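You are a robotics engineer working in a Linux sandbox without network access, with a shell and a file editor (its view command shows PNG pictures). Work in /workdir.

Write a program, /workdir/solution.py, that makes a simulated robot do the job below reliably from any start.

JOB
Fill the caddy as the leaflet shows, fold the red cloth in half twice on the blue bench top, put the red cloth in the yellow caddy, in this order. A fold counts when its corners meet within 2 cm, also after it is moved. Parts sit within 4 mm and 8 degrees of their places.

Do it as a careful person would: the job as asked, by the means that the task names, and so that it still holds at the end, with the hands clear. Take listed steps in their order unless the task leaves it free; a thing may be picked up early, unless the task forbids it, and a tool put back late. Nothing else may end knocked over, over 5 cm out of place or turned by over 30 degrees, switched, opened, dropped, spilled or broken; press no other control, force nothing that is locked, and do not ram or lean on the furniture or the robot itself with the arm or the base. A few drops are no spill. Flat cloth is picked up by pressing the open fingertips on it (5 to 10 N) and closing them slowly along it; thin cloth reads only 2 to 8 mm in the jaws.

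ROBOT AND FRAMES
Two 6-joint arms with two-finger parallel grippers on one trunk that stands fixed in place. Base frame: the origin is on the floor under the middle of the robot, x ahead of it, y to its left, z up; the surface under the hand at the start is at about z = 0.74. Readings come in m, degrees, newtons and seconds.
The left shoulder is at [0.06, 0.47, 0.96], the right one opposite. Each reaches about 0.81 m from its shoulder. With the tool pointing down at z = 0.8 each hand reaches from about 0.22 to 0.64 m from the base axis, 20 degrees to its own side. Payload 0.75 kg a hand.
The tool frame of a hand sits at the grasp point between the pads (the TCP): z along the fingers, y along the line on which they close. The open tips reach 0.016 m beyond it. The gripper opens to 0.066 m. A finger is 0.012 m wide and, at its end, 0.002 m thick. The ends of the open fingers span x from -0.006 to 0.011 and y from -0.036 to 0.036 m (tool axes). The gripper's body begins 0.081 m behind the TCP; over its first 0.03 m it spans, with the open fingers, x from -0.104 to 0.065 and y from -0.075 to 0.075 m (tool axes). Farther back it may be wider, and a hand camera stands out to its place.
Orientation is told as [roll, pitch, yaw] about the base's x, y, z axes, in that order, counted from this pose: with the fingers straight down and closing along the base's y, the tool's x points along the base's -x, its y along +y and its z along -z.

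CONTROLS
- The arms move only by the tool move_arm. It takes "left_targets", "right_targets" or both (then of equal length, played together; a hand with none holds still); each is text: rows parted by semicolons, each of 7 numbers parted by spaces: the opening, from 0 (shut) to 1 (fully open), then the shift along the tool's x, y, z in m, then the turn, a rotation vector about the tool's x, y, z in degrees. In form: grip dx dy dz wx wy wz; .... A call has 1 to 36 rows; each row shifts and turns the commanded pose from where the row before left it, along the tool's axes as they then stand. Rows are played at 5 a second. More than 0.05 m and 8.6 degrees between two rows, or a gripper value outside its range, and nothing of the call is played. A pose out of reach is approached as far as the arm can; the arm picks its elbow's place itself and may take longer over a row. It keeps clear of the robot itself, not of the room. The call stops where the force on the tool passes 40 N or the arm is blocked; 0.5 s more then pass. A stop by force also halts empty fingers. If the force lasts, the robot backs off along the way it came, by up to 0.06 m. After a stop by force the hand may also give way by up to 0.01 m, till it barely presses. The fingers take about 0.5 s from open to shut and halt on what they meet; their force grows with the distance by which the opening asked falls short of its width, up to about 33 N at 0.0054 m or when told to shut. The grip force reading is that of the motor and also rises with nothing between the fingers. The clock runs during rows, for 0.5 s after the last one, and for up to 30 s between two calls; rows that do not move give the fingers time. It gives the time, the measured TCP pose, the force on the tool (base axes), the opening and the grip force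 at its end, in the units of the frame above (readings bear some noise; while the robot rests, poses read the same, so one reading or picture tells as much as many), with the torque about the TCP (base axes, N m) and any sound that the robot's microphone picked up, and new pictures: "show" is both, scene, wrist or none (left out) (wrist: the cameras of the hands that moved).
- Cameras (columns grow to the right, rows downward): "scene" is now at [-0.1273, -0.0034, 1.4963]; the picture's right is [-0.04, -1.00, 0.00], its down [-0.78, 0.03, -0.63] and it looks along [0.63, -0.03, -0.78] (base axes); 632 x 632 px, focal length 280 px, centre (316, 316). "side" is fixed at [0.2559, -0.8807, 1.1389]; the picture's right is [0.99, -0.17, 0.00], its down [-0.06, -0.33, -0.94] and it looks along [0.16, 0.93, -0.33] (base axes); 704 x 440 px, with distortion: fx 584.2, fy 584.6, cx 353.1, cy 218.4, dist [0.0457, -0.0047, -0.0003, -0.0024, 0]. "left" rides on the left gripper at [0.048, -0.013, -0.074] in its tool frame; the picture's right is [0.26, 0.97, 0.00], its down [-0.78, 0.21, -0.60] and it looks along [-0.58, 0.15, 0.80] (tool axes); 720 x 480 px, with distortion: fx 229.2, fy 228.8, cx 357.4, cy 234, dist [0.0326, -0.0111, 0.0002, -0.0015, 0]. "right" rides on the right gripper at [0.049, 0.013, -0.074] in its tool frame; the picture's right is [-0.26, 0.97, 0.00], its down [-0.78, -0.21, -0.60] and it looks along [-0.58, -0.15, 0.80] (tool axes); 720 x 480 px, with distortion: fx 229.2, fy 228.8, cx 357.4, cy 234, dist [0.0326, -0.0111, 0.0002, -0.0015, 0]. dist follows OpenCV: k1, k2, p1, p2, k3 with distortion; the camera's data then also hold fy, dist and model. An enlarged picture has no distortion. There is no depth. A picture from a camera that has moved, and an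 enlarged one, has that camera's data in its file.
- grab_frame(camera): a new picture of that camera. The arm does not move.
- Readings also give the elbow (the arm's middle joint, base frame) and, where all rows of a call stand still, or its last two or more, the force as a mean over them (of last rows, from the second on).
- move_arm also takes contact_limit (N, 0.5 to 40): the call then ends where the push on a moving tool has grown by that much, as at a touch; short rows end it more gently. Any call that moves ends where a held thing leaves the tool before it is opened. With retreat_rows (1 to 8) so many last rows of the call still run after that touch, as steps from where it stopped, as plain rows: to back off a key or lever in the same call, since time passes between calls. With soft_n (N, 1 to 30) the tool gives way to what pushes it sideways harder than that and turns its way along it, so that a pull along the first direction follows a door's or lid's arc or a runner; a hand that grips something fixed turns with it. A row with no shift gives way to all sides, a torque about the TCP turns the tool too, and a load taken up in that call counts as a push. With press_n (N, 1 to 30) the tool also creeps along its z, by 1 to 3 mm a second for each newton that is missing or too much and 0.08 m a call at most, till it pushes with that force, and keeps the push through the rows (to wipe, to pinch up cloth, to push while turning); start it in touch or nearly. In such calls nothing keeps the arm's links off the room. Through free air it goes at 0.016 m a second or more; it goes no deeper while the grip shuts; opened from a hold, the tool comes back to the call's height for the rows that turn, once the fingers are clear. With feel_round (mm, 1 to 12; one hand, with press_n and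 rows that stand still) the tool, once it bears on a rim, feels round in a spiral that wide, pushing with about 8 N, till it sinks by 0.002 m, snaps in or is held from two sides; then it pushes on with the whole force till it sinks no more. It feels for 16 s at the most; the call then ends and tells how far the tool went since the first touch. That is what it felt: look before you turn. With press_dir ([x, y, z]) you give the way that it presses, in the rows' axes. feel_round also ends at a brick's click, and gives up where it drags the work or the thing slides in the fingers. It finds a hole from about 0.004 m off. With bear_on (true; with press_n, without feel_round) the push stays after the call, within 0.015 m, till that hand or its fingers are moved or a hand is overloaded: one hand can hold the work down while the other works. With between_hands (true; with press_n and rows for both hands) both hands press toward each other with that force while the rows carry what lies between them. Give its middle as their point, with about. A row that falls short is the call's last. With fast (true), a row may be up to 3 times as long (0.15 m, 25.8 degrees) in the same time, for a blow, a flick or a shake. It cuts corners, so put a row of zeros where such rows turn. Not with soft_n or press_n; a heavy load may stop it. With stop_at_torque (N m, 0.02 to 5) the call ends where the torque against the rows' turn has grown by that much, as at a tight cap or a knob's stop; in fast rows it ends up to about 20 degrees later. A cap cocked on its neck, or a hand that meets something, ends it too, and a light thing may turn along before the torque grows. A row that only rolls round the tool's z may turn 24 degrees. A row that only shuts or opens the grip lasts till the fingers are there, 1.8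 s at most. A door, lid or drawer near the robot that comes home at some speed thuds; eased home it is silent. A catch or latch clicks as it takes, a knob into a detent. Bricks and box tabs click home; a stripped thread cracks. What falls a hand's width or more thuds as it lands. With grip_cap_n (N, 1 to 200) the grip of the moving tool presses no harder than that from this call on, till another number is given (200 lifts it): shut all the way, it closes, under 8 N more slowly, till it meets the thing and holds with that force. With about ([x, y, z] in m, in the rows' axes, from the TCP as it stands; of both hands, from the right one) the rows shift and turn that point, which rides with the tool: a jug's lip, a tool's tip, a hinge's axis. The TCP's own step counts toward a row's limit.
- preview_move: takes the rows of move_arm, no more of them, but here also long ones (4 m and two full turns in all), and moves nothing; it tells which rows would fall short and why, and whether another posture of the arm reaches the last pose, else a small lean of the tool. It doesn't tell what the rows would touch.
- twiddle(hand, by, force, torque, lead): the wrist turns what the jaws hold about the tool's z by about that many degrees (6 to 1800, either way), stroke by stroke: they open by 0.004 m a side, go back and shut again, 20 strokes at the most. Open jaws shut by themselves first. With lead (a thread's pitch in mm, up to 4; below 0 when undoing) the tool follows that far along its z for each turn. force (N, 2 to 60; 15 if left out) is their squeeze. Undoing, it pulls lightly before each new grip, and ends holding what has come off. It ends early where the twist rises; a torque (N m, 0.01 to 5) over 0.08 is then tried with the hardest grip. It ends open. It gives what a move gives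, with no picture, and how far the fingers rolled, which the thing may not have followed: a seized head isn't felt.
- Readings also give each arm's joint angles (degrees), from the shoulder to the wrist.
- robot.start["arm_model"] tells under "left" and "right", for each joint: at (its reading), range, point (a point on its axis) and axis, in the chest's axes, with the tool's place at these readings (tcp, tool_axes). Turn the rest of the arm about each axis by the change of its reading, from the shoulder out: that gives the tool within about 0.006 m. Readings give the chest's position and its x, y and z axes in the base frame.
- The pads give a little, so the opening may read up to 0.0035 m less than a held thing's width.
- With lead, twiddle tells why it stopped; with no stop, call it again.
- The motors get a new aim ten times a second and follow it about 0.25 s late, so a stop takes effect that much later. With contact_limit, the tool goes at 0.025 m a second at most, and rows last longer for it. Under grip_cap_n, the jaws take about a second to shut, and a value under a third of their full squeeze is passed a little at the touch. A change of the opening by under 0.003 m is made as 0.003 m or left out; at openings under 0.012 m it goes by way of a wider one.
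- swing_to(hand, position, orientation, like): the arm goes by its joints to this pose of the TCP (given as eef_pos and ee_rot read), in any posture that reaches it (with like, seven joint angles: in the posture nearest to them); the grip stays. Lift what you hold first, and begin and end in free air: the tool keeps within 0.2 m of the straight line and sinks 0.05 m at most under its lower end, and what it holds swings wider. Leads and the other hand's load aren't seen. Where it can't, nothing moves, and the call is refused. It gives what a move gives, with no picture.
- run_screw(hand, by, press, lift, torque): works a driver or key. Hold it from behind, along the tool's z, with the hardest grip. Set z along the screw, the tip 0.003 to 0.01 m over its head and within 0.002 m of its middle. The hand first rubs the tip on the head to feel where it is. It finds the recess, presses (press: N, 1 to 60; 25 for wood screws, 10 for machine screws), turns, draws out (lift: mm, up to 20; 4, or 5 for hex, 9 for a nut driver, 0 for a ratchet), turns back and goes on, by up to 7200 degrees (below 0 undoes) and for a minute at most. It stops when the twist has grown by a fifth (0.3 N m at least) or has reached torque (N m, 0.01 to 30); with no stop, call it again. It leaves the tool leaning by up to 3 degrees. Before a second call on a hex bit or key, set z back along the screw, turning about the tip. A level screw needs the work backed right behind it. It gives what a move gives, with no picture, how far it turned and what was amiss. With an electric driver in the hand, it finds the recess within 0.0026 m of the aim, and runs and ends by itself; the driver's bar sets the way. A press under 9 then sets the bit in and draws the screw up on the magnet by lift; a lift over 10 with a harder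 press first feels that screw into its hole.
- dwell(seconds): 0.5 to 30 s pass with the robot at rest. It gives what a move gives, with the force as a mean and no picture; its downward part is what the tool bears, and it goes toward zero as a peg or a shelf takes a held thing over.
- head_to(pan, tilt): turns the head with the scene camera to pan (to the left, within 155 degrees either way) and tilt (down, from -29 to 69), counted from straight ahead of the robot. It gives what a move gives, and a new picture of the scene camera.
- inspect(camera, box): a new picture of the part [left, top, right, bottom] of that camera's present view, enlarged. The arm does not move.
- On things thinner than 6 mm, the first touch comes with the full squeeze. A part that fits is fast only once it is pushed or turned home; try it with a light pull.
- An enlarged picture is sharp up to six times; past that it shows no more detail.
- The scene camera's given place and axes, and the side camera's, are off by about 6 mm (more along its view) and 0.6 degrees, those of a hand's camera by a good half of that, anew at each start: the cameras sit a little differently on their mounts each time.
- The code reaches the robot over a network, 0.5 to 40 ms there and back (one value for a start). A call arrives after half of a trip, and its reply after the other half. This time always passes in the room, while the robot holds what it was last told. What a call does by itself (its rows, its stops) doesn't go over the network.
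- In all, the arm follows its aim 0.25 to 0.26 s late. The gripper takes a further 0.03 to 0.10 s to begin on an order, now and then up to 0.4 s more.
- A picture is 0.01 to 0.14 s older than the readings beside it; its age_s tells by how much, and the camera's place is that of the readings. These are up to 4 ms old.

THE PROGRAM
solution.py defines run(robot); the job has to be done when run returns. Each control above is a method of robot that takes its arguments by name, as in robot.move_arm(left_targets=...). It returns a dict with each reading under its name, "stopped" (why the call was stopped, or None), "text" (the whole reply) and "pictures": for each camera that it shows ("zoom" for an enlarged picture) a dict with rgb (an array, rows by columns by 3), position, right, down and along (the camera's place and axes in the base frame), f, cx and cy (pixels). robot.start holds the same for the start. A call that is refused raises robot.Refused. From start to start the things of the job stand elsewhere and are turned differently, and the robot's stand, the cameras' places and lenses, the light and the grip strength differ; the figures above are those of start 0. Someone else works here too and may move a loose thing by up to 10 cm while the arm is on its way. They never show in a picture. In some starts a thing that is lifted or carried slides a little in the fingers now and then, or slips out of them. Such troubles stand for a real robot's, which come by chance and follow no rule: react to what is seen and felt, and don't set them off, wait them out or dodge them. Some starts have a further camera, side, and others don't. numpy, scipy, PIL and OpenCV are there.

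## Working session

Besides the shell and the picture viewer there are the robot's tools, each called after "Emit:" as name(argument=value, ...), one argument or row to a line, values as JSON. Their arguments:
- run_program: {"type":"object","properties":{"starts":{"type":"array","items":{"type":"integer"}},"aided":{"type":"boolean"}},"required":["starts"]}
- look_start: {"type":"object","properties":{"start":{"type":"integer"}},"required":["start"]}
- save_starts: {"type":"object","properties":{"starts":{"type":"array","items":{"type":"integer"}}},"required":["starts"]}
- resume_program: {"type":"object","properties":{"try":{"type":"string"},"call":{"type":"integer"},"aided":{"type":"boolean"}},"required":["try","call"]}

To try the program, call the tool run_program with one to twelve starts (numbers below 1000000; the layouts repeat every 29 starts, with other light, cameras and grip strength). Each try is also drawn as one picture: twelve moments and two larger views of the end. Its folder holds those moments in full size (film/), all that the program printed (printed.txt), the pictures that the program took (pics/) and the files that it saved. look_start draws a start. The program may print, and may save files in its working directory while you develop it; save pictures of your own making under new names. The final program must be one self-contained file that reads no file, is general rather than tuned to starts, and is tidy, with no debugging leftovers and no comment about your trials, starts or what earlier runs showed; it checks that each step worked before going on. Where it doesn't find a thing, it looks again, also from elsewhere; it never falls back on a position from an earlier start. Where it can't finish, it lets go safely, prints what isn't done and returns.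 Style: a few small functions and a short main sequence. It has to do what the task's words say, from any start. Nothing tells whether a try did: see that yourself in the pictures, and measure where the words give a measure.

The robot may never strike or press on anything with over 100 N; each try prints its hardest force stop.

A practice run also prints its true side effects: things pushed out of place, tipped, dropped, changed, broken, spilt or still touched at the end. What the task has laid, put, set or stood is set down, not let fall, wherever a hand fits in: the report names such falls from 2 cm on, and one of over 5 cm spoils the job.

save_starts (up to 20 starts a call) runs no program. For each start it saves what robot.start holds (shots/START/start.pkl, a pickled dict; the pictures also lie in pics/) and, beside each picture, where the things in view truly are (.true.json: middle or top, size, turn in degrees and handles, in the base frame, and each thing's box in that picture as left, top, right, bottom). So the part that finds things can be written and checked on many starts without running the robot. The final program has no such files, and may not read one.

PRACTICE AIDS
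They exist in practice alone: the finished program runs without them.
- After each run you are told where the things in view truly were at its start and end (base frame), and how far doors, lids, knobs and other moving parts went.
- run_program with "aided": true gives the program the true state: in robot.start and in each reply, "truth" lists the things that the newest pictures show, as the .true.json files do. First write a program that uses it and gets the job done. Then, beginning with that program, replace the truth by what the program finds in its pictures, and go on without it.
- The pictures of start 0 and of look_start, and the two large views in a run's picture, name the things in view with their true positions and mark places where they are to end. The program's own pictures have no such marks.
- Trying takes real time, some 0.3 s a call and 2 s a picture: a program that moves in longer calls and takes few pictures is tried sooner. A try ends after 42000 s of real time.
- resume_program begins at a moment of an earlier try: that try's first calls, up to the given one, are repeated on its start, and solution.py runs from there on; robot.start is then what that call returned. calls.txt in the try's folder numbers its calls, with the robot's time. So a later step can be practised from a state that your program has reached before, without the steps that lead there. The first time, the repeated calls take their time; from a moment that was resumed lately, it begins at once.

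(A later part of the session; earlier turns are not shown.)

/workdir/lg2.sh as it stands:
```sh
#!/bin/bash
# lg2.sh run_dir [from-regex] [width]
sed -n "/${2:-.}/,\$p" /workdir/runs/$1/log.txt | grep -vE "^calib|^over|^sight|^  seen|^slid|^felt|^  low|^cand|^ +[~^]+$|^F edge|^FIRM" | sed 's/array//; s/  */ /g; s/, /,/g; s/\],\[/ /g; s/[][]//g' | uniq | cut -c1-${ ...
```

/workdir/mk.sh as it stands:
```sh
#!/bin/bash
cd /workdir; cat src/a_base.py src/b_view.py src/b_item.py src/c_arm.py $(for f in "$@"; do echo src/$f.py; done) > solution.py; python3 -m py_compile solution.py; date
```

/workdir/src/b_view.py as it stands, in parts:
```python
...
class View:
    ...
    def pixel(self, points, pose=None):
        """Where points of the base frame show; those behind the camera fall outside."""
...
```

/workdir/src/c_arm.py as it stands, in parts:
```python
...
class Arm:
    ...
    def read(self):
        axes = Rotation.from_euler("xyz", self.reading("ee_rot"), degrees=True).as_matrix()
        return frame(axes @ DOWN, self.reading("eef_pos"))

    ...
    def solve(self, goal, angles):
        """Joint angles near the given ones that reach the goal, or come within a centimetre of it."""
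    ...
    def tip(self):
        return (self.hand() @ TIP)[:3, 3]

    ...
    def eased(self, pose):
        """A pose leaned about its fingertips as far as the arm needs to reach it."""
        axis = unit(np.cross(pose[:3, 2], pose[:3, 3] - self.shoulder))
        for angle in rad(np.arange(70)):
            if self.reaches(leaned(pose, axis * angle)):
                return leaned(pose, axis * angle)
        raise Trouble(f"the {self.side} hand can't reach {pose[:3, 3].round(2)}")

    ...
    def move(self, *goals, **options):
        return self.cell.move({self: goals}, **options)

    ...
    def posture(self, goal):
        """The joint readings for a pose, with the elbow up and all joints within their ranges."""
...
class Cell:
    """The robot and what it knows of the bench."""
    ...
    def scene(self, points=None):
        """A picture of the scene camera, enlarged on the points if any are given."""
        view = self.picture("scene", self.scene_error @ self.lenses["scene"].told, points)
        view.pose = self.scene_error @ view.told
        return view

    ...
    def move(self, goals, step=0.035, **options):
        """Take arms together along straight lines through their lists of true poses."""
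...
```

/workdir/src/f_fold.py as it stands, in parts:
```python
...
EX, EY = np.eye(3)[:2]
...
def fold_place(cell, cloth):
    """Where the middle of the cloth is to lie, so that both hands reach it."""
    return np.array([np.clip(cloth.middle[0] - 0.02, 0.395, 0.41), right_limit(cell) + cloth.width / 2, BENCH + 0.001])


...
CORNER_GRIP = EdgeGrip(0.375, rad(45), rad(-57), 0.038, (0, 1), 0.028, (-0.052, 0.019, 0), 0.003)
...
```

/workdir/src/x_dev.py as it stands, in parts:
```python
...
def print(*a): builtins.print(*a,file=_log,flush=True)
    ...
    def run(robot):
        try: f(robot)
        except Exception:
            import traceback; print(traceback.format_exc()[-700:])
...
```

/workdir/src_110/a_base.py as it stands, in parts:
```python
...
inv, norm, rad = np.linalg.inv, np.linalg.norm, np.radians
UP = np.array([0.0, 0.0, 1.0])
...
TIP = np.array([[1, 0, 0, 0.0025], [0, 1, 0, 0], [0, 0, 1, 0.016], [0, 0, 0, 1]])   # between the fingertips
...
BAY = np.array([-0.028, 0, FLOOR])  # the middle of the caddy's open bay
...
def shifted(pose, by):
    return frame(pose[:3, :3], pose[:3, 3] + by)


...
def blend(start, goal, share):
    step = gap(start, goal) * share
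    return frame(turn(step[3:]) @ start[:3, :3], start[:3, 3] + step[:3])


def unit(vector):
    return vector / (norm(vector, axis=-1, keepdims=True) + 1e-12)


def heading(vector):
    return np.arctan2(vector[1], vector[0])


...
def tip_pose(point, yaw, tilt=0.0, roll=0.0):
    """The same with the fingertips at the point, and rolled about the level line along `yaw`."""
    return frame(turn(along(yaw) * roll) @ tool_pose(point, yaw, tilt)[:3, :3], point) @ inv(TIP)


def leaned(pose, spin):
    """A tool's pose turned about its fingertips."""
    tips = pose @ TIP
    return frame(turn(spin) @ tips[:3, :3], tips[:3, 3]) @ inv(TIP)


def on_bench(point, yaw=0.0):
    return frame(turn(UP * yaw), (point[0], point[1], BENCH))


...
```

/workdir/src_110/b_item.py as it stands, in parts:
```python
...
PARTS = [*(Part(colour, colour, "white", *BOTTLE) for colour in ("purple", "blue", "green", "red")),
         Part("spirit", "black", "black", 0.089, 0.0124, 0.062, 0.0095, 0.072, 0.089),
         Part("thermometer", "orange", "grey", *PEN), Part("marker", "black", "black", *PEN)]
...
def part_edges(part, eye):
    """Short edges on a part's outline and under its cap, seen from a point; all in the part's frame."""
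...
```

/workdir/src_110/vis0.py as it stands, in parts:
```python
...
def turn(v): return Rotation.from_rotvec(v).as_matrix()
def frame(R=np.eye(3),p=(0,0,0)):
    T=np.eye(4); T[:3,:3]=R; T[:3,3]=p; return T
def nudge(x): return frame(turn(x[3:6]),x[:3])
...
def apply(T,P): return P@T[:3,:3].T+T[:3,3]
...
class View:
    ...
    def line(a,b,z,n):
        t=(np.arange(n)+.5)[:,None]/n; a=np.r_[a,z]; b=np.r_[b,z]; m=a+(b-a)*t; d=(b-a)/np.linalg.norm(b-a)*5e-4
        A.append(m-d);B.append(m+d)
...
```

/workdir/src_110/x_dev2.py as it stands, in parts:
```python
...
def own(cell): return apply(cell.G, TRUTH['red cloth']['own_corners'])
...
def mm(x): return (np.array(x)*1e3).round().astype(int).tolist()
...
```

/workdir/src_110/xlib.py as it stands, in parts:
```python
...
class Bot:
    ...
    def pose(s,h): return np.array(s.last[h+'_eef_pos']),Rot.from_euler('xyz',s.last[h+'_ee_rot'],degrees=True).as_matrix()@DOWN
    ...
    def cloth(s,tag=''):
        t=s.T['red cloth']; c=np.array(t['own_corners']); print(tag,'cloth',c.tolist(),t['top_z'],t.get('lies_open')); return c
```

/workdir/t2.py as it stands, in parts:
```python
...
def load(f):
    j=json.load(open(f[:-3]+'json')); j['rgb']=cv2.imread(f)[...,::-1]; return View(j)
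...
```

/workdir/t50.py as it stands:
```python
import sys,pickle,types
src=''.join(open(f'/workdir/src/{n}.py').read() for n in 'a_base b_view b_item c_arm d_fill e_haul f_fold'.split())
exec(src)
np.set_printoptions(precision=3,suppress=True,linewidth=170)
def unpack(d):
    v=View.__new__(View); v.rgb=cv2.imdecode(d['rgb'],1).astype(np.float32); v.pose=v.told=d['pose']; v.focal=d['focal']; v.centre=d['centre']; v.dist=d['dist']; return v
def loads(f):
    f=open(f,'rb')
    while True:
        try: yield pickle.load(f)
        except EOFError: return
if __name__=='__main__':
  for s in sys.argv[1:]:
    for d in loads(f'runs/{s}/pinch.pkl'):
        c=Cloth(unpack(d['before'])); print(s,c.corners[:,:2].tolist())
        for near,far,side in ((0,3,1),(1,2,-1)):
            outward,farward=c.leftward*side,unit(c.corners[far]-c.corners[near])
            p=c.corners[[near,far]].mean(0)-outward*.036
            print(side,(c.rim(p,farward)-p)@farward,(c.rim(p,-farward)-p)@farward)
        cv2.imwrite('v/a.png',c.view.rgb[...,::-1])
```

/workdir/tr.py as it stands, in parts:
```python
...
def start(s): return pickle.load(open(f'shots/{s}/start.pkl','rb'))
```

```bash
cd /workdir && cat mp.py; python3 - <<'E'
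exec(open('/workdir/t50.py').read().split("if __name__")[0])
D=[d for d in loads('runs/115_start172/d.pkl') if d['tag']=='take' and d['k'] in('marker','thermometer')]
ims=[]
for d in [x for x in D if x['k']=='thermometer'][:1]+[x for x in D if x['k']=='marker'][:2]:
    v=unpack(d); im=np.ascontiguousarray(v.rgb[...,::-1]).astype(np.uint8); part=[p for p in PARTS if p.name==d['k']][0]
    for P,c in ((d['guess'],(255,0,0)),(d['fit'],(0,255,0))):
        for p in v.pixel(apply(P,part_edges(part,apply(inv(P),v.pose[:3,3]))[0])): cv2.circle(im,tuple(map(int,p)),1,c,-1)
    ims.append(cv2.resize(im,(600,400)))
cv2.imwrite('v/a.png',np.hstack(ims))
E
```

```text
# mp.py cols size file...
import sys,cv2,numpy as np
cols,sz=int(sys.argv[1]),int(sys.argv[2]); ims=[]
for f in sys.argv[3:]:
    im=cv2.imread(f); k=sz/im.shape[1]; im=cv2.resize(im,None,fx=k,fy=k,interpolation=cv2.INTER_AREA)
    t=f.split('/')[1][9:]+':'+f.split('/')[-1][:-4]
    cv2.putText(im,t,(3,14),0,0.45,(0,0,0),3); cv2.putText(im,t,(3,14),0,0.45,(0,255,255),1); ims.append(im)
rows=[ims[i:i+cols] for i in range(0,len(ims),cols)]
W=np.zeros((sum(max(i.shape[0] for i in r) for r in rows),cols*sz,3),np.uint8); y=0
for r in rows:
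    for j,im in enumerate(r): W[y:y+im.shape[0],j*sz:j*sz+im.shape[1]]=im
    y+=max(i.shape[0] for i in r)
cv2.imwrite('v/a.png',W)
```

View /workdir/v/a.png

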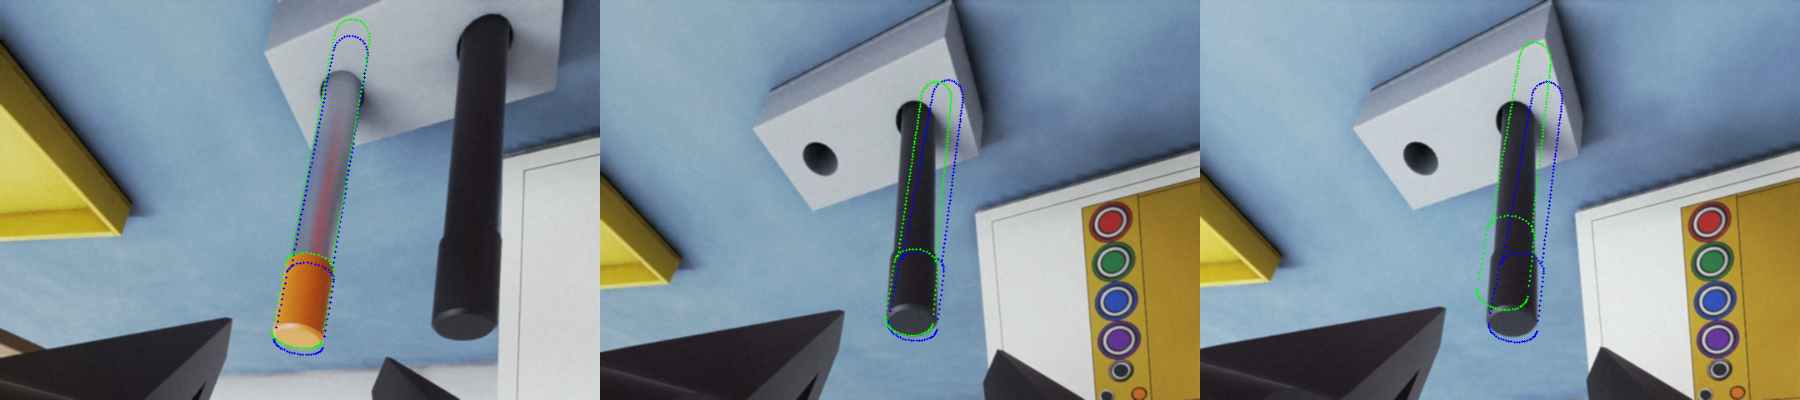

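```bash
cd /workdir && cat > pk.py <<'E'
# pk.py run t... : the last zoom picture at or before each robot time
import sys,glob,re
d='runs/'+sys.argv[1]; calls=[l.split() for l in open(d+'/calls.txt') if l[0].isdigit()]
pics=sorted(glob.glob(d+'/pics/*.png'),key=lambda f:int(f.split('/')[-1].split('_')[0])); pics=[f for f in pics if '/000_' not in f]
shots=[float(c[1]) for c in calls if c[3] in('inspect','grab_frame','head_to')]
assert len(shots)==len(pics),(len(shots),len(pics))
print(*[[f for f,s in zip(pics,shots) if s<=float(t)+.05][-1] for t in sys.argv[2:]])
E
grep -E "inspect" runs/115_start157/calls.txt | awk '$2>425&&$2<460{printf $2" "}'; echo; grep -E "inspect" runs/115_start161/calls.txt | awk '$2>570&&$2<615{printf $2" "}'; echo; ./lg2.sh 115_start161 'SAVE turned' | sed '/SAVE laid/q' | tail -9 | cut -c1-170
```

```text
426.7 438.4 438.4 443.1 447.3 456.7 458.6 458.6 
578.1 582.1 591.7 595.8 597.1 603.7 605.5 610.6 611.8 
C over 603.7 403,-206,294 rel 7,-8,-6 4,5,-4 0,-4,-2 S 13 pairs 4 13 1.045 0.14 ('inF',105,-126 195,-134 160,-98 42,-160 151,-248)
TEXT 605.5 left hand out of reach,approached as far as the arm can: row 6 (row 6: joint 6 at its end (1 is at the shoulder); short by 0.014 m and 0.0 
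laid l t 605.5  0.419 -0.216 0.962  85.6 -111.4 189.7 -44.3 -22. -9.3 F -0.9,2.4,4.6 gap 0.0042 28.8
C laid 605.5 402,-205,228 rel 7,-8,-6 5,4,-3 0,-5,-2 S 13 pairs 5 13 0.975 0.14 ('inF',105,-125 192,-115 157,-93 34,-158 143,-241)
TEXT 607.6 left hand out of reach,approached as far as the arm can: row 1 (row 1: the arm is stretched; short by 0.023 m and 7.0 degrees)
C in 610.6 306,-185,7 rel 39,39,-1 21,43,-1 13,3,0 S 55 pairs 13 18 0.8 0.22 ('inF',22,-87 159,-201 167,-50 23,-66 25,-183)
C see 611.8 306,-185,7 rel 39,39,-1 21,43,-1 13,3,0 S 55 pairs 13 18 0.8 0.22 
C bay 611.8 306,-185,7 rel 39,39,-1 21,43,-1 13,3,0 S 55 pairs 13 18 0.8 0.22 ('inF',-51,1 87,-113 94,39 -49,23 -48,-94)
SAVE laid 612.6
```

```bash
cd /workdir && cat > k2.py <<'E'
import pickle,types,os
os.chdir('/tmp')
exec(''.join(open(f'/workdir/src/{n}.py').read() for n in 'a_base b_view b_item c_arm d_fill e_haul f_fold'.split()))
np.set_printoptions(precision=3,suppress=True,linewidth=170)
cell=Cell(types.SimpleNamespace(start=pickle.load(open('/workdir/shots/23/start.pkl','rb'))))
arm=cell.left
def path(caddy,lean0=-29):
    size=np.array([.141,-.195,0]); g=CORNER_GRIP
    held=frame(tip_pose(np.zeros(3),g.yaw,0,g.roll)[:3,:3],(.028,-.027,.01))
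    way, length = unit((size - held[:3, 3]) * [1, 1, 0]), norm((size - held[:3, 3])[:2]) - 0.008
    def over(corner, onward, height, lean=lean0):
        axes = turn(np.cross(way, UP) * rad(lean)) @ held[:3, :3]
        return arm.eased(corner @ frame(axes, held[:3, 3] * [1, 1, 0] + (way * onward + UP * height) * length) @ inv(TIP))
    packet=on_bench((.347,.668)); place = caddy @ frame(origin=BAY + (0.009, -0.006, 0) - size / 2)
    P=[over(packet,0,.05,0),over(packet,.76,1.2),shifted(over(packet, 0.76, 1.55), -EY * 0.1), over(place, 0.3, 1.55), over(place, 0.8, 1.45),over(place, 0.82, 1.1)]+[over(place,*s) for s in ((0.8, 0.98), (0.72, 0.9), (0.55, 0.72), (0.33, 0.5), (0.13, 0.27), (0, 0.07))]
    q=arm.posture(P[0]); out=[]
    for a,b in itertools.pairwise(P):
        for s in np.linspace(0,1,12)[1:]: q=arm.solve(blend(a,b,s),q)
        out.append((np.degrees(q[3:]).round().astype(int).tolist(),round(norm((b@TIP)[:3,3]-arm.shoulder)*1e3),round(np.degrees(np.arcsin(-b[2,2])))))
    return out
if __name__=='__main__':
  print(np.degrees(arm.limits).round().tolist())
  for c in ((.4,-.16),(.41,-.175),(.39,-.14),(.385,-.12),(.385,-.1)):
    try: o=path(on_bench(c)); print(c,*[o[i] for i in (0,2,3,4,5,6,7,8,10)])
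    except Trouble as t: print(c,t)
E
python3 k2.py | sed 's/, /,/g'; python3 - <<'E'
import json,glob
for n in range(29):
    for t in json.load(open(f'/workdir/shots/{n}/pics/000_scene.true.json')):
        if t['name']=='pen stand': print(n,t['centre'][:2],t['yaw'],t['size'][:2],end=' | ')
E
```

```text
[[-175.0,175.0],[-104.0,70.0],[2.0,178.0],[-175.0,175.0],[-105.0,126.0],[-175.0,175.0]]
(0.4,-0.16) ([29,57,10],401,61) ([-16,55,111],694,43) ([-28,12,121],788,14) ([-30,11,125],789,18) ([-26,14,121],785,22) ([-21,23,117],770,29) ([-18,38,115],740,43) ([-18,50,116],704,56) ([-24,39,127],662,61)
(0.41,-0.175) the left hand can't reach [ 0.43 -0.23  1.04]
(0.39,-0.14) ([29,57,10],401,61) ([-16,63,110],671,49) ([-19,27,113],765,24) ([-20,25,115],766,28) ([-20,27,115],763,31) ([-18,35,114],748,38) ([-17,46,114],718,49) ([-17,57,116],682,61) ([-27,35,130],641,61)
(0.385,-0.12) ([29,57,10],401,61) ([-15,69,110],652,54) ([-17,36,111],745,31) ([-17,36,112],746,36) ([-17,38,113],743,39) ([-17,42,113],728,44) ([-16,54,113],698,55) ([-18,51,118],662,61) ([-29,31,133],621,61)
(0.385,-0.1) ([29,57,10],401,61) ([-14,73,109],634,57) ([-16,42,110],728,36) ([-17,41,111],729,41) ([-16,43,112],725,44) ([-16,49,111],711,49) ([-16,59,112],681,59) ([-19,47,118],645,61) ([-31,28,135],605,61)Traceback (most recent call last):
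  File "<stdin>", line 4, in <module>
TypeError: string indices must be integers, not 'str'
```

```bash
cd /workdir && python3 - <<'E'
import json,glob,numpy as np
for n in range(29):
    T=json.load(open(f'/workdir/shots/{n}/pics/000_scene.true.json')); T=T['things'] if isinstance(T,dict) and 'things' in T else T
    if isinstance(T,dict): T=[v for v in T.values() if isinstance(v,list)][0]
    o=[]
    for t in T:
        if t['name'] in('pen stand','leaflet') and 'centre' in t:
            c=np.array(t['centre'][:2]); a=np.radians(t['yaw']); s=np.array(t['size'][:2])/2; R=np.array([[np.cos(a),-np.sin(a)],[np.sin(a),np.cos(a)]])
            P=np.array([c+R@(s*[i,j]) for i in(-1,1) for j in(-1,1)]); o.append(f"{t['name'][0]} x{P[:,0].min():.3f} y{P[:,1].min():.2f}..{P[:,1].max():.2f}")
    print(n,*o,end=' | ')
E
```

```text
0 p x0.578 y-0.02..0.07 | 1 p x0.571 y-0.02..0.08 | 2 p x0.534 y-0.11..-0.01 l x0.593 y0.06..0.50 | 3 | 4 p x0.593 y0.20..0.29 l x0.665 y0.20..0.63 | 5 p x0.487 y-0.09..0.01 | 6 p x0.633 y-0.20..-0.10 | 7 p x0.584 y-0.19..-0.09 | 8 p x0.626 y0.05..0.14 | 9 | 10 p x0.576 y-0.03..0.07 | 11 p x0.574 y-0.03..0.06 | 12 l x0.582 y-0.12..0.30 p x0.620 y-0.25..-0.16 | 13 p x0.627 y0.02..0.12 | 14 p x0.583 y-0.11..-0.02 | 15 p x0.576 y-0.12..-0.03 l x0.658 y-0.14..0.29 | 16 p x0.569 y-0.15..-0.05 l x0.654 y-0.11..0.32 | 17 p x0.586 y-0.00..0.09 | 18 p x0.583 y0.01..0.11 l x0.672 y0.02..0.44 | 19 p x0.579 y-0.12..-0.03 l x0.658 y-0.15..0.28 | 20 p x0.581 y-0.09..0.00 | 21 p x0.589 y-0.26..-0.17 | 22 p x0.630 y-0.15..-0.06 l x0.599 y-0.02..0.42 | 23 p x0.572 y-0.11..-0.01 l x0.676 y-0.12..0.29 | 24 | 25 p x0.570 y-0.04..0.05 l x0.648 y-0.02..0.40 | 26 p x0.582 y-0.05..0.05 | 27 p x0.589 y-0.00..0.09 | 28 p x0.564 y-0.19..-0.10 l x0.654 y-0.14..0.29 | 
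```

```bash
cd /workdir && grep -H "^TEXT" runs/11[0-5]_start*/log.txt | sed 's/runs.//; s/.log.txt//' | cut -c1-290 | head -20; grep -n -B2 -A3 " 605.5 s" runs/115_start161/calls.txt | cut -c1-150; python3 - <<'E'
import re,glob
rows=[]
for d in sorted(glob.glob('/workdir/runs/11[0-5]_start*')):
    try: t=open(d+'/log.txt').read()
    except: continue
    t=t.split('SAVE fold1')[0] if 'SAVE fold1' in t else ''
    if not t: continue
    Q=re.findall(r'^Q .*',t,re.M)[-1]; dr=re.findall(r'^drawn (.*)',t,re.M)[-1]
    h=list(map(int,re.findall(r'-?\d+',re.findall(r'^L hang.*pairs',t,re.M)[-1]))); w=list(map(int,re.findall(r'-?\d+',re.findall(r'^L down.*pairs',t,re.M)[-1])))
    c=list(map(int,re.findall(r'-?\d+',re.findall(r'^C see.*rel(.*) S',t,re.M)[-1])))
    print(d.split('/')[-1].replace('_start',':'),'Q',*re.findall(r'=(-?\d+)',Q),'g',*re.findall(r'g(\d+)',Q),dr.replace(' ',''),'hang dz',h[5]-h[2],h[11]-h[8],'dy',h[1]-h[4],h[7]-h[10],'down',w[0],w[3],w[6],w[9],'end dx',-c[6],c[0]-c[3],'dy',-c[7],c[1]-c[4])
E
```

```text
110_start0:TEXT 170.1 the right tool went since the first touch: [0.0012, 0.0, -0.0269]
110_start10:TEXT 290.8 the right tool went since the first touch: [0.0011, -0.0071, -0.0069]
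110_start19:TEXT 501.4 right hand out of reach, approached as far as the arm can: row 1 (row 1: the arm can't take that pose from this posture; short by 0.0 m and 5.0 degrees)
110_start26:TEXT 97.9 the right tool went since the first touch: [0.0012, -0.001, -0.0268]
110_start26:TEXT 179.1 the right tool went since the first touch: [-0.0011, 0.0, -0.0273]
110_start26:TEXT 233.5 the right tool went since the first touch: [0.0014, 0.002, -0.0003]
110_start26:TEXT 317.0 the right tool went since the first touch: [-0.0009, -0.0065, -0.0056]
110_start26:TEXT 400.7 the right tool went since the first touch: [-0.0043, 0.0005, -0.0036]
110_start26:TEXT 436.5 the right tool went since the first touch: [-0.003, -0.0026, -0.0044]
110_start3:TEXT 177.1 the right tool went since the first touch: [-0.003, -0.002, 0.001]
110_start9:TEXT 172.3 the right tool went since the first touch: [0.0002, 0.0009, -0.027]
111_start12:TEXT 222.3 the left forearm leant on something, up to 33 N | hardest press of base, trunk or arm so far: 32 N
111_start12:TEXT 223.2 hardest press of base, trunk or arm so far: 32 N
111_start12:TEXT 224.3 the left forearm leant on something, up to 11 N | hardest press of base, trunk or arm so far: 32 N
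111_start12:TEXT 225.2 hardest press of base, trunk or arm so far: 32 N
111_start21:TEXT 244.7 the left forearm leant on something, up to 23 N
111_start21:TEXT 245.6 the left forearm leant on something, up to 4 N
111_start6:TEXT 237.0 the left forearm leant on something, up to 34 N | hardest press of base, trunk or arm so far: 34 N
111_start6:TEXT 238.0 hardest press of base, trunk or arm so far: 34 N
111_start6:TEXT 238.9 the left forearm leant on something, up to 4 N | hardest press of base, trunk or arm so far: 34 N
538-538 603.7 s move_arm
539-539 603.7 s inspect
540:540 605.5 s move_arm
541:541 605.5 s inspect
542-542 606.9 s move_arm
543-543 607.6 s move_arm
544-544 610.6 s swing_to
110:0 Q -1 1 g 21 23 [18,14] hang dz 5 6 dy 13 13 down 127 130 124 126 end dx -3 -2 dy 12 10
110:1 Q 7 6 g 19 19 [18,18] hang dz 4 16 dy 13 14 down 121 126 107 107 end dx -5 0 dy 13 14
110:10 Q 5 3 g 18 21 [18,16] hang dz 6 5 dy 11 12 down 126 125 125 128 end dx 0 -3 dy 11 9
110:11 Q 2 3 g 21 23 [21,16] hang dz 5 14 dy 13 14 down 125 126 128 122 end dx -1 6 dy 13 12
110:19 Q -5 2 g 21 26 [22,16] hang dz 6 12 dy 14 15 down 132 134 124 127 end dx -3 -3 dy 12 11
110:20 Q -7 -8 g 20 24 [20,18] hang dz 6 8 dy 12 11 down 129 130 101 101 end dx -2 0 dy 13 12
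110:26 Q 0 3 g 22 25 [21,20] hang dz 6 10 dy 12 11 down 123 126 131 127 end dx -3 3 dy 12 12
110:28 Q 1 8 g 20 24 [24,16] hang dz 5 13 dy 14 14 down 129 131 127 127 end dx -3 -2 dy 12 12
110:3 Q 11 13 g 24 24 [22,15] hang dz 6 6 dy 12 12 down 121 125 121 120 end dx -4 0 dy 13 11
110:6 Q 2 8 g 20 22 [26,17] hang dz 6 14 dy 14 14 down 115 123 127 125 end dx -7 1 dy 14 14
110:8 Q -8 -1 g 19 23 [25,19] hang dz 6 12 dy 14 12 down 130 134 121 130 end dx -4 -13 dy 11 9
110:9 Q -5 0 g 22 24 [22,14] hang dz 6 13 dy 14 14 down 129 132 131 131 end dx -4 1 dy 12 13
111:12 Q -4 -5 g 22 22 [26,18] hang dz 5 13 dy 13 13 down 125 130 117 112 end dx -4 5 dy 15 13
111:14 Q 2 5 g 20 26 [23,15] hang dz 5 5 dy 12 12 down 126 129 126 129 end dx -3 -2 dy 12 11
111:15 Q -8 -1 g 21 22 [26,18] hang dz 5 12 dy 13 13 down 130 132 129 129 end dx -2 4 dy 13 12
111:16 Q 7 6 g 21 24 [24,16] hang dz 3 8 dy 14 14 down 120 125 128 124 end dx -6 4 dy 14 14
111:19 Q -4 5 g 21 21 [25,16] hang dz 6 13 dy 14 15 down 131 134 123 126 end dx -2 -3 dy 12 10
111:21 Q 4 4 g 19 22 [23,14] hang dz 7 12 dy 12 13 down 107 115 113 114 end dx -9 -2 dy 14 13
111:22 Q -8 0 g 23 23 [27,13] hang dz 2 2 dy 10 9 down 130 133 125 131 end dx -4 -6 dy 10 8
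111:23 Q -15 -11 g 20 24 [23,15] hang dz 5 4 dy 11 12 down 132 135 138 136 end dx -2 3 dy 13 12
111:28 Q -3 4 g 22 26 [26,14] hang dz 5 13 dy 14 15 down 127 132 122 121 end dx -4 1 dy 13 13
111:43 Q 13 6 g 24 24 [21,13] hang dz 7 16 dy 14 12 down 118 119 130 127 end dx -2 3 dy 13 11
111:44 Q -5 0 g 20 24 [24,18] hang dz 6 17 dy 14 14 down 129 132 122 122 end dx -4 0 dy 14 12
111:6 Q 4 6 g 20 22 [27,16] hang dz 5 4 dy 12 13 down 120 123 122 123 end dx -3 -2 dy 12 10
112:12 Q -4 -4 g 19 26 [26,19] hang dz 4 13 dy 13 13 down 123 128 135 134 end dx -5 2 dy 13 13
112:14 Q 1 4 g 20 23 [23,14] hang dz 4 14 dy 15 16 down 126 130 131 125 end dx -4 6 dy 15 14
112:15 Q -10 -3 g 19 24 [21,15] hang dz 7 5 dy 11 10 down 131 131 127 131 end dx 0 -2 dy 12 9
112:16 Q 11 9 g 24 24 [21,16] hang dz 0 12 dy 14 15 down 121 125 127 124 end dx -5 6 dy 14 15
112:19 Q -5 7 g 21 21 [25,15] hang dz 5 3 dy 13 13 down 130 134 121 126 end dx -4 -4 dy 10 11
112:21 Q 0 4 g 22 22 [26,15] hang dz 2 5 dy 12 11 down 125 129 123 126 end dx -4 -3 dy 14 9
112:22 Q -9 -1 g 21 23 [26,15] hang dz 6 12 dy 12 12 down 131 134 121 127 end dx -3 -6 dy 10 10
112:23 Q -14 -12 g 24 24 [23,21] hang dz 6 4 dy 12 12 down 132 135 133 137 end dx -3 -4 dy 13 9
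112:28 Q -2 7 g 24 24 [24,14] hang dz 5 13 dy 14 13 down 129 132 122 127 end dx -4 -5 dy 12 12
112:43 Q 9 2 g 24 20 [17,15] hang dz 9 4 dy 10 11 down 118 117 125 126 end dx 1 0 dy 12 10
112:44 Q -4 1 g 20 24 [22,16] hang dz 6 24 dy 16 16 down 110 121 131 118 end dx -12 12 dy 17 16
112:6 Q 2 7 g 22 22 [20,19] hang dz 6 7 dy 13 12 down 125 127 125 124 end dx -2 1 dy 13 11
115:147 Q 1 0 g 18 22 [13,13] hang dz 7 5 dy 12 11 down 127 128 126 129 end dx 0 -3 dy 14 10
115:150 Q 9 8 g 20 20 [25,22] hang dz 6 5 dy 12 13 down 121 124 118 125 end dx -3 -5 dy 14 10
115:152 Q -4 1 g 20 22 [19,14] hang dz 5 14 dy 16 16 down 125 128 128 124 end dx -3 4 dy 15 14
115:157 Q -5 -4 g 23 22 [22,16] hang dz -3 13 dy 16 17 down 98 121 135 127 end dx -21 8 dy 15 17
115:159 Q -5 -3 g 20 24 [22,17] hang dz 5 17 dy 16 15 down 129 133 130 119 end dx -4 11 dy 17 16
115:160 Q -12 -7 g 19 22 [22,17] hang dz 8 4 dy 12 11 down 134 134 130 134 end dx -1 -4 dy 14 9
115:161 Q 1 4 g 21 22 [23,13] hang dz 5 17 dy 14 13 down 127 128 121 129 end dx -1 -6 dy 12 11
115:162 Q 0 1 g 17 20 [23,22] hang dz 8 13 dy 14 14 down 128 129 120 111 end dx 0 9 dy 14 12
115:163 Q 4 0 g 19 22 [25,16] hang dz 7 3 dy 10 10 down 124 123 122 128 end dx 0 -5 dy 10 6
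115:169 Q -13 1 g 21 25 [27,16] hang dz 5 12 dy 14 14 down 134 136 126 128 end dx -2 -2 dy 12 11
115:170 Q 2 1 g 22 22 [25,12] hang dz 0 11 dy 14 16 down 121 129 123 120 end dx -7 2 dy 13 12
```

```bash
cd /workdir && cat > hp.py <<'E'
import sys,glob,re,subprocess
out=[]
for r in sys.argv[1:]:
    d='runs/'+r; t=float(re.search(r'SAVE fold1 ([\d.]+)',open(d+'/log.txt').read())[1])
    ts=[l.split()[1] for l in open(d+'/calls.txt') if l[0].isdigit() and 'inspect' in l and float(l.split()[1])<t]
    out.append(subprocess.run(['python3','pk.py',r,*ts[-4:]],capture_output=True,text=True).stdout.split())
print(*[f for o in out for f in o])
E
python3 mp.py 4 420 $(python3 hp.py 115_start159 115_start157 115_start160)
```

```text
(no output)
```

View /workdir/v/a.png

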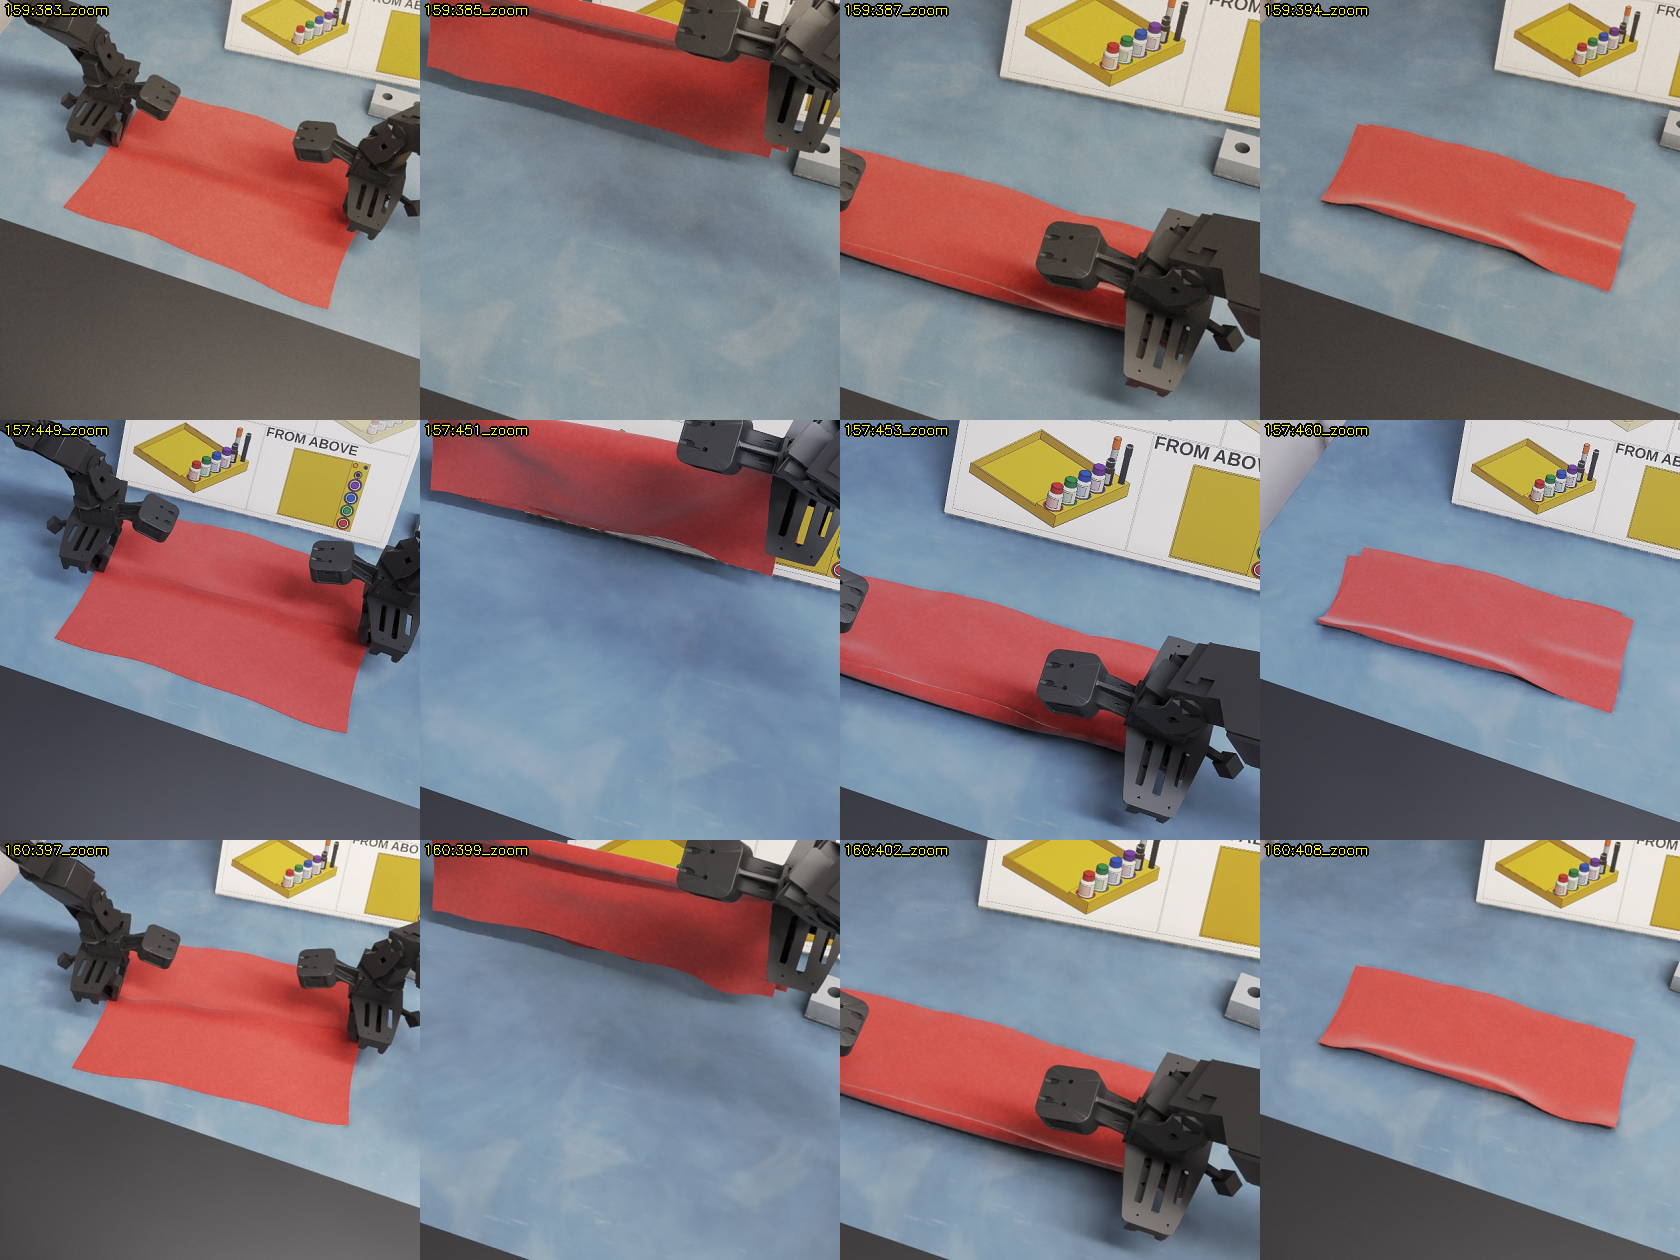

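```bash
cd /workdir && cat src/j2.py; cat > src/k2.py <<'E'
# when does the far half get shorter?
def fill(cell): pass
def lay_in_half(cell, cloth, poses):
    left, right = ((pose @ TIP)[:3, 3] for pose in poses.values())
    start = frame(turn(UP * heading(np.cross(left - right, UP))), (left + right) / 2)
    half = cloth.depth / 2
    goal = frame(origin=fold_place(cell, cloth)*[0,1,1])
    def go(line,z,rl=0,rr=0,sep=0,tilt=0):
        cell.move({arm:[arm.eased(line@nudge([0,s*sep/2,z,0,-rad(r),0])@inv(start)@leaned(poses[arm],-EX*s*rad(tilt)))] for arm,r,s in ((cell.left,rl,1),(cell.right,rr,-1))},step=.02)
    def note(tag):
        l,r=cell.left.tip(),cell.right.tip(); cell.scene([l+[.05,.03,0],r+[-.05,-.03,-.16],r+[.05,-.03,0],l+[-.05,.03,-.16]]); c=own(cell)
        print('H',tag,mm([c[3,2]-c[0,2],c[2,2]-c[1,2]]),mm([c[0,1]-c[3,1],c[1,1]-c[2,1]]),mm([l[2]-c[0,2],l[2]-c[3,2],r[2]-c[1,2],r[2]-c[2,2]]),mm(norm(l-r)-norm(left-right)))
    go(start,.02); go(start,half/2); go(start,half+.02); note('up')
    A=shifted(goal,EX*.42); H=half+.02
    go(A,H); note('A')
    go(shifted(goal,EX*.48),H,20,20); note('20')
    go(shifted(goal,EX*.51),H,30,30); note('30')
    go(shifted(goal,EX*.53),H,30,45); note('45')
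    go(shifted(goal,EX*.53),H,30,45,-.01); note('slack')
    go(shifted(goal,EX*.53),H,30,45,.005); note('taut')
    go(shifted(goal,EX*.53),H,30,45,0); note('again')
    go(A,H); note('back')
    go(A,H,-15,-15); note('-15')
    go(shifted(goal,EX*.51),H,30,30); note('30')
    raise KeyError('END')
def withdraw(cell): pass
E
./mk.sh d_fill e_haul f_fold x_dev x_dev2 g_main k2
```

```text
# first fold only
V['again']=2
def fill(cell): pass
def fold(cell):
    flat = see_cloth(cell)
    size = np.array([flat.depth, flat.width])
    persist(cell, first_fold, flat.depth, till=lambda: halved(cell, size, 0))
    raise KeyError('END')
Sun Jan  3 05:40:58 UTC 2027
```

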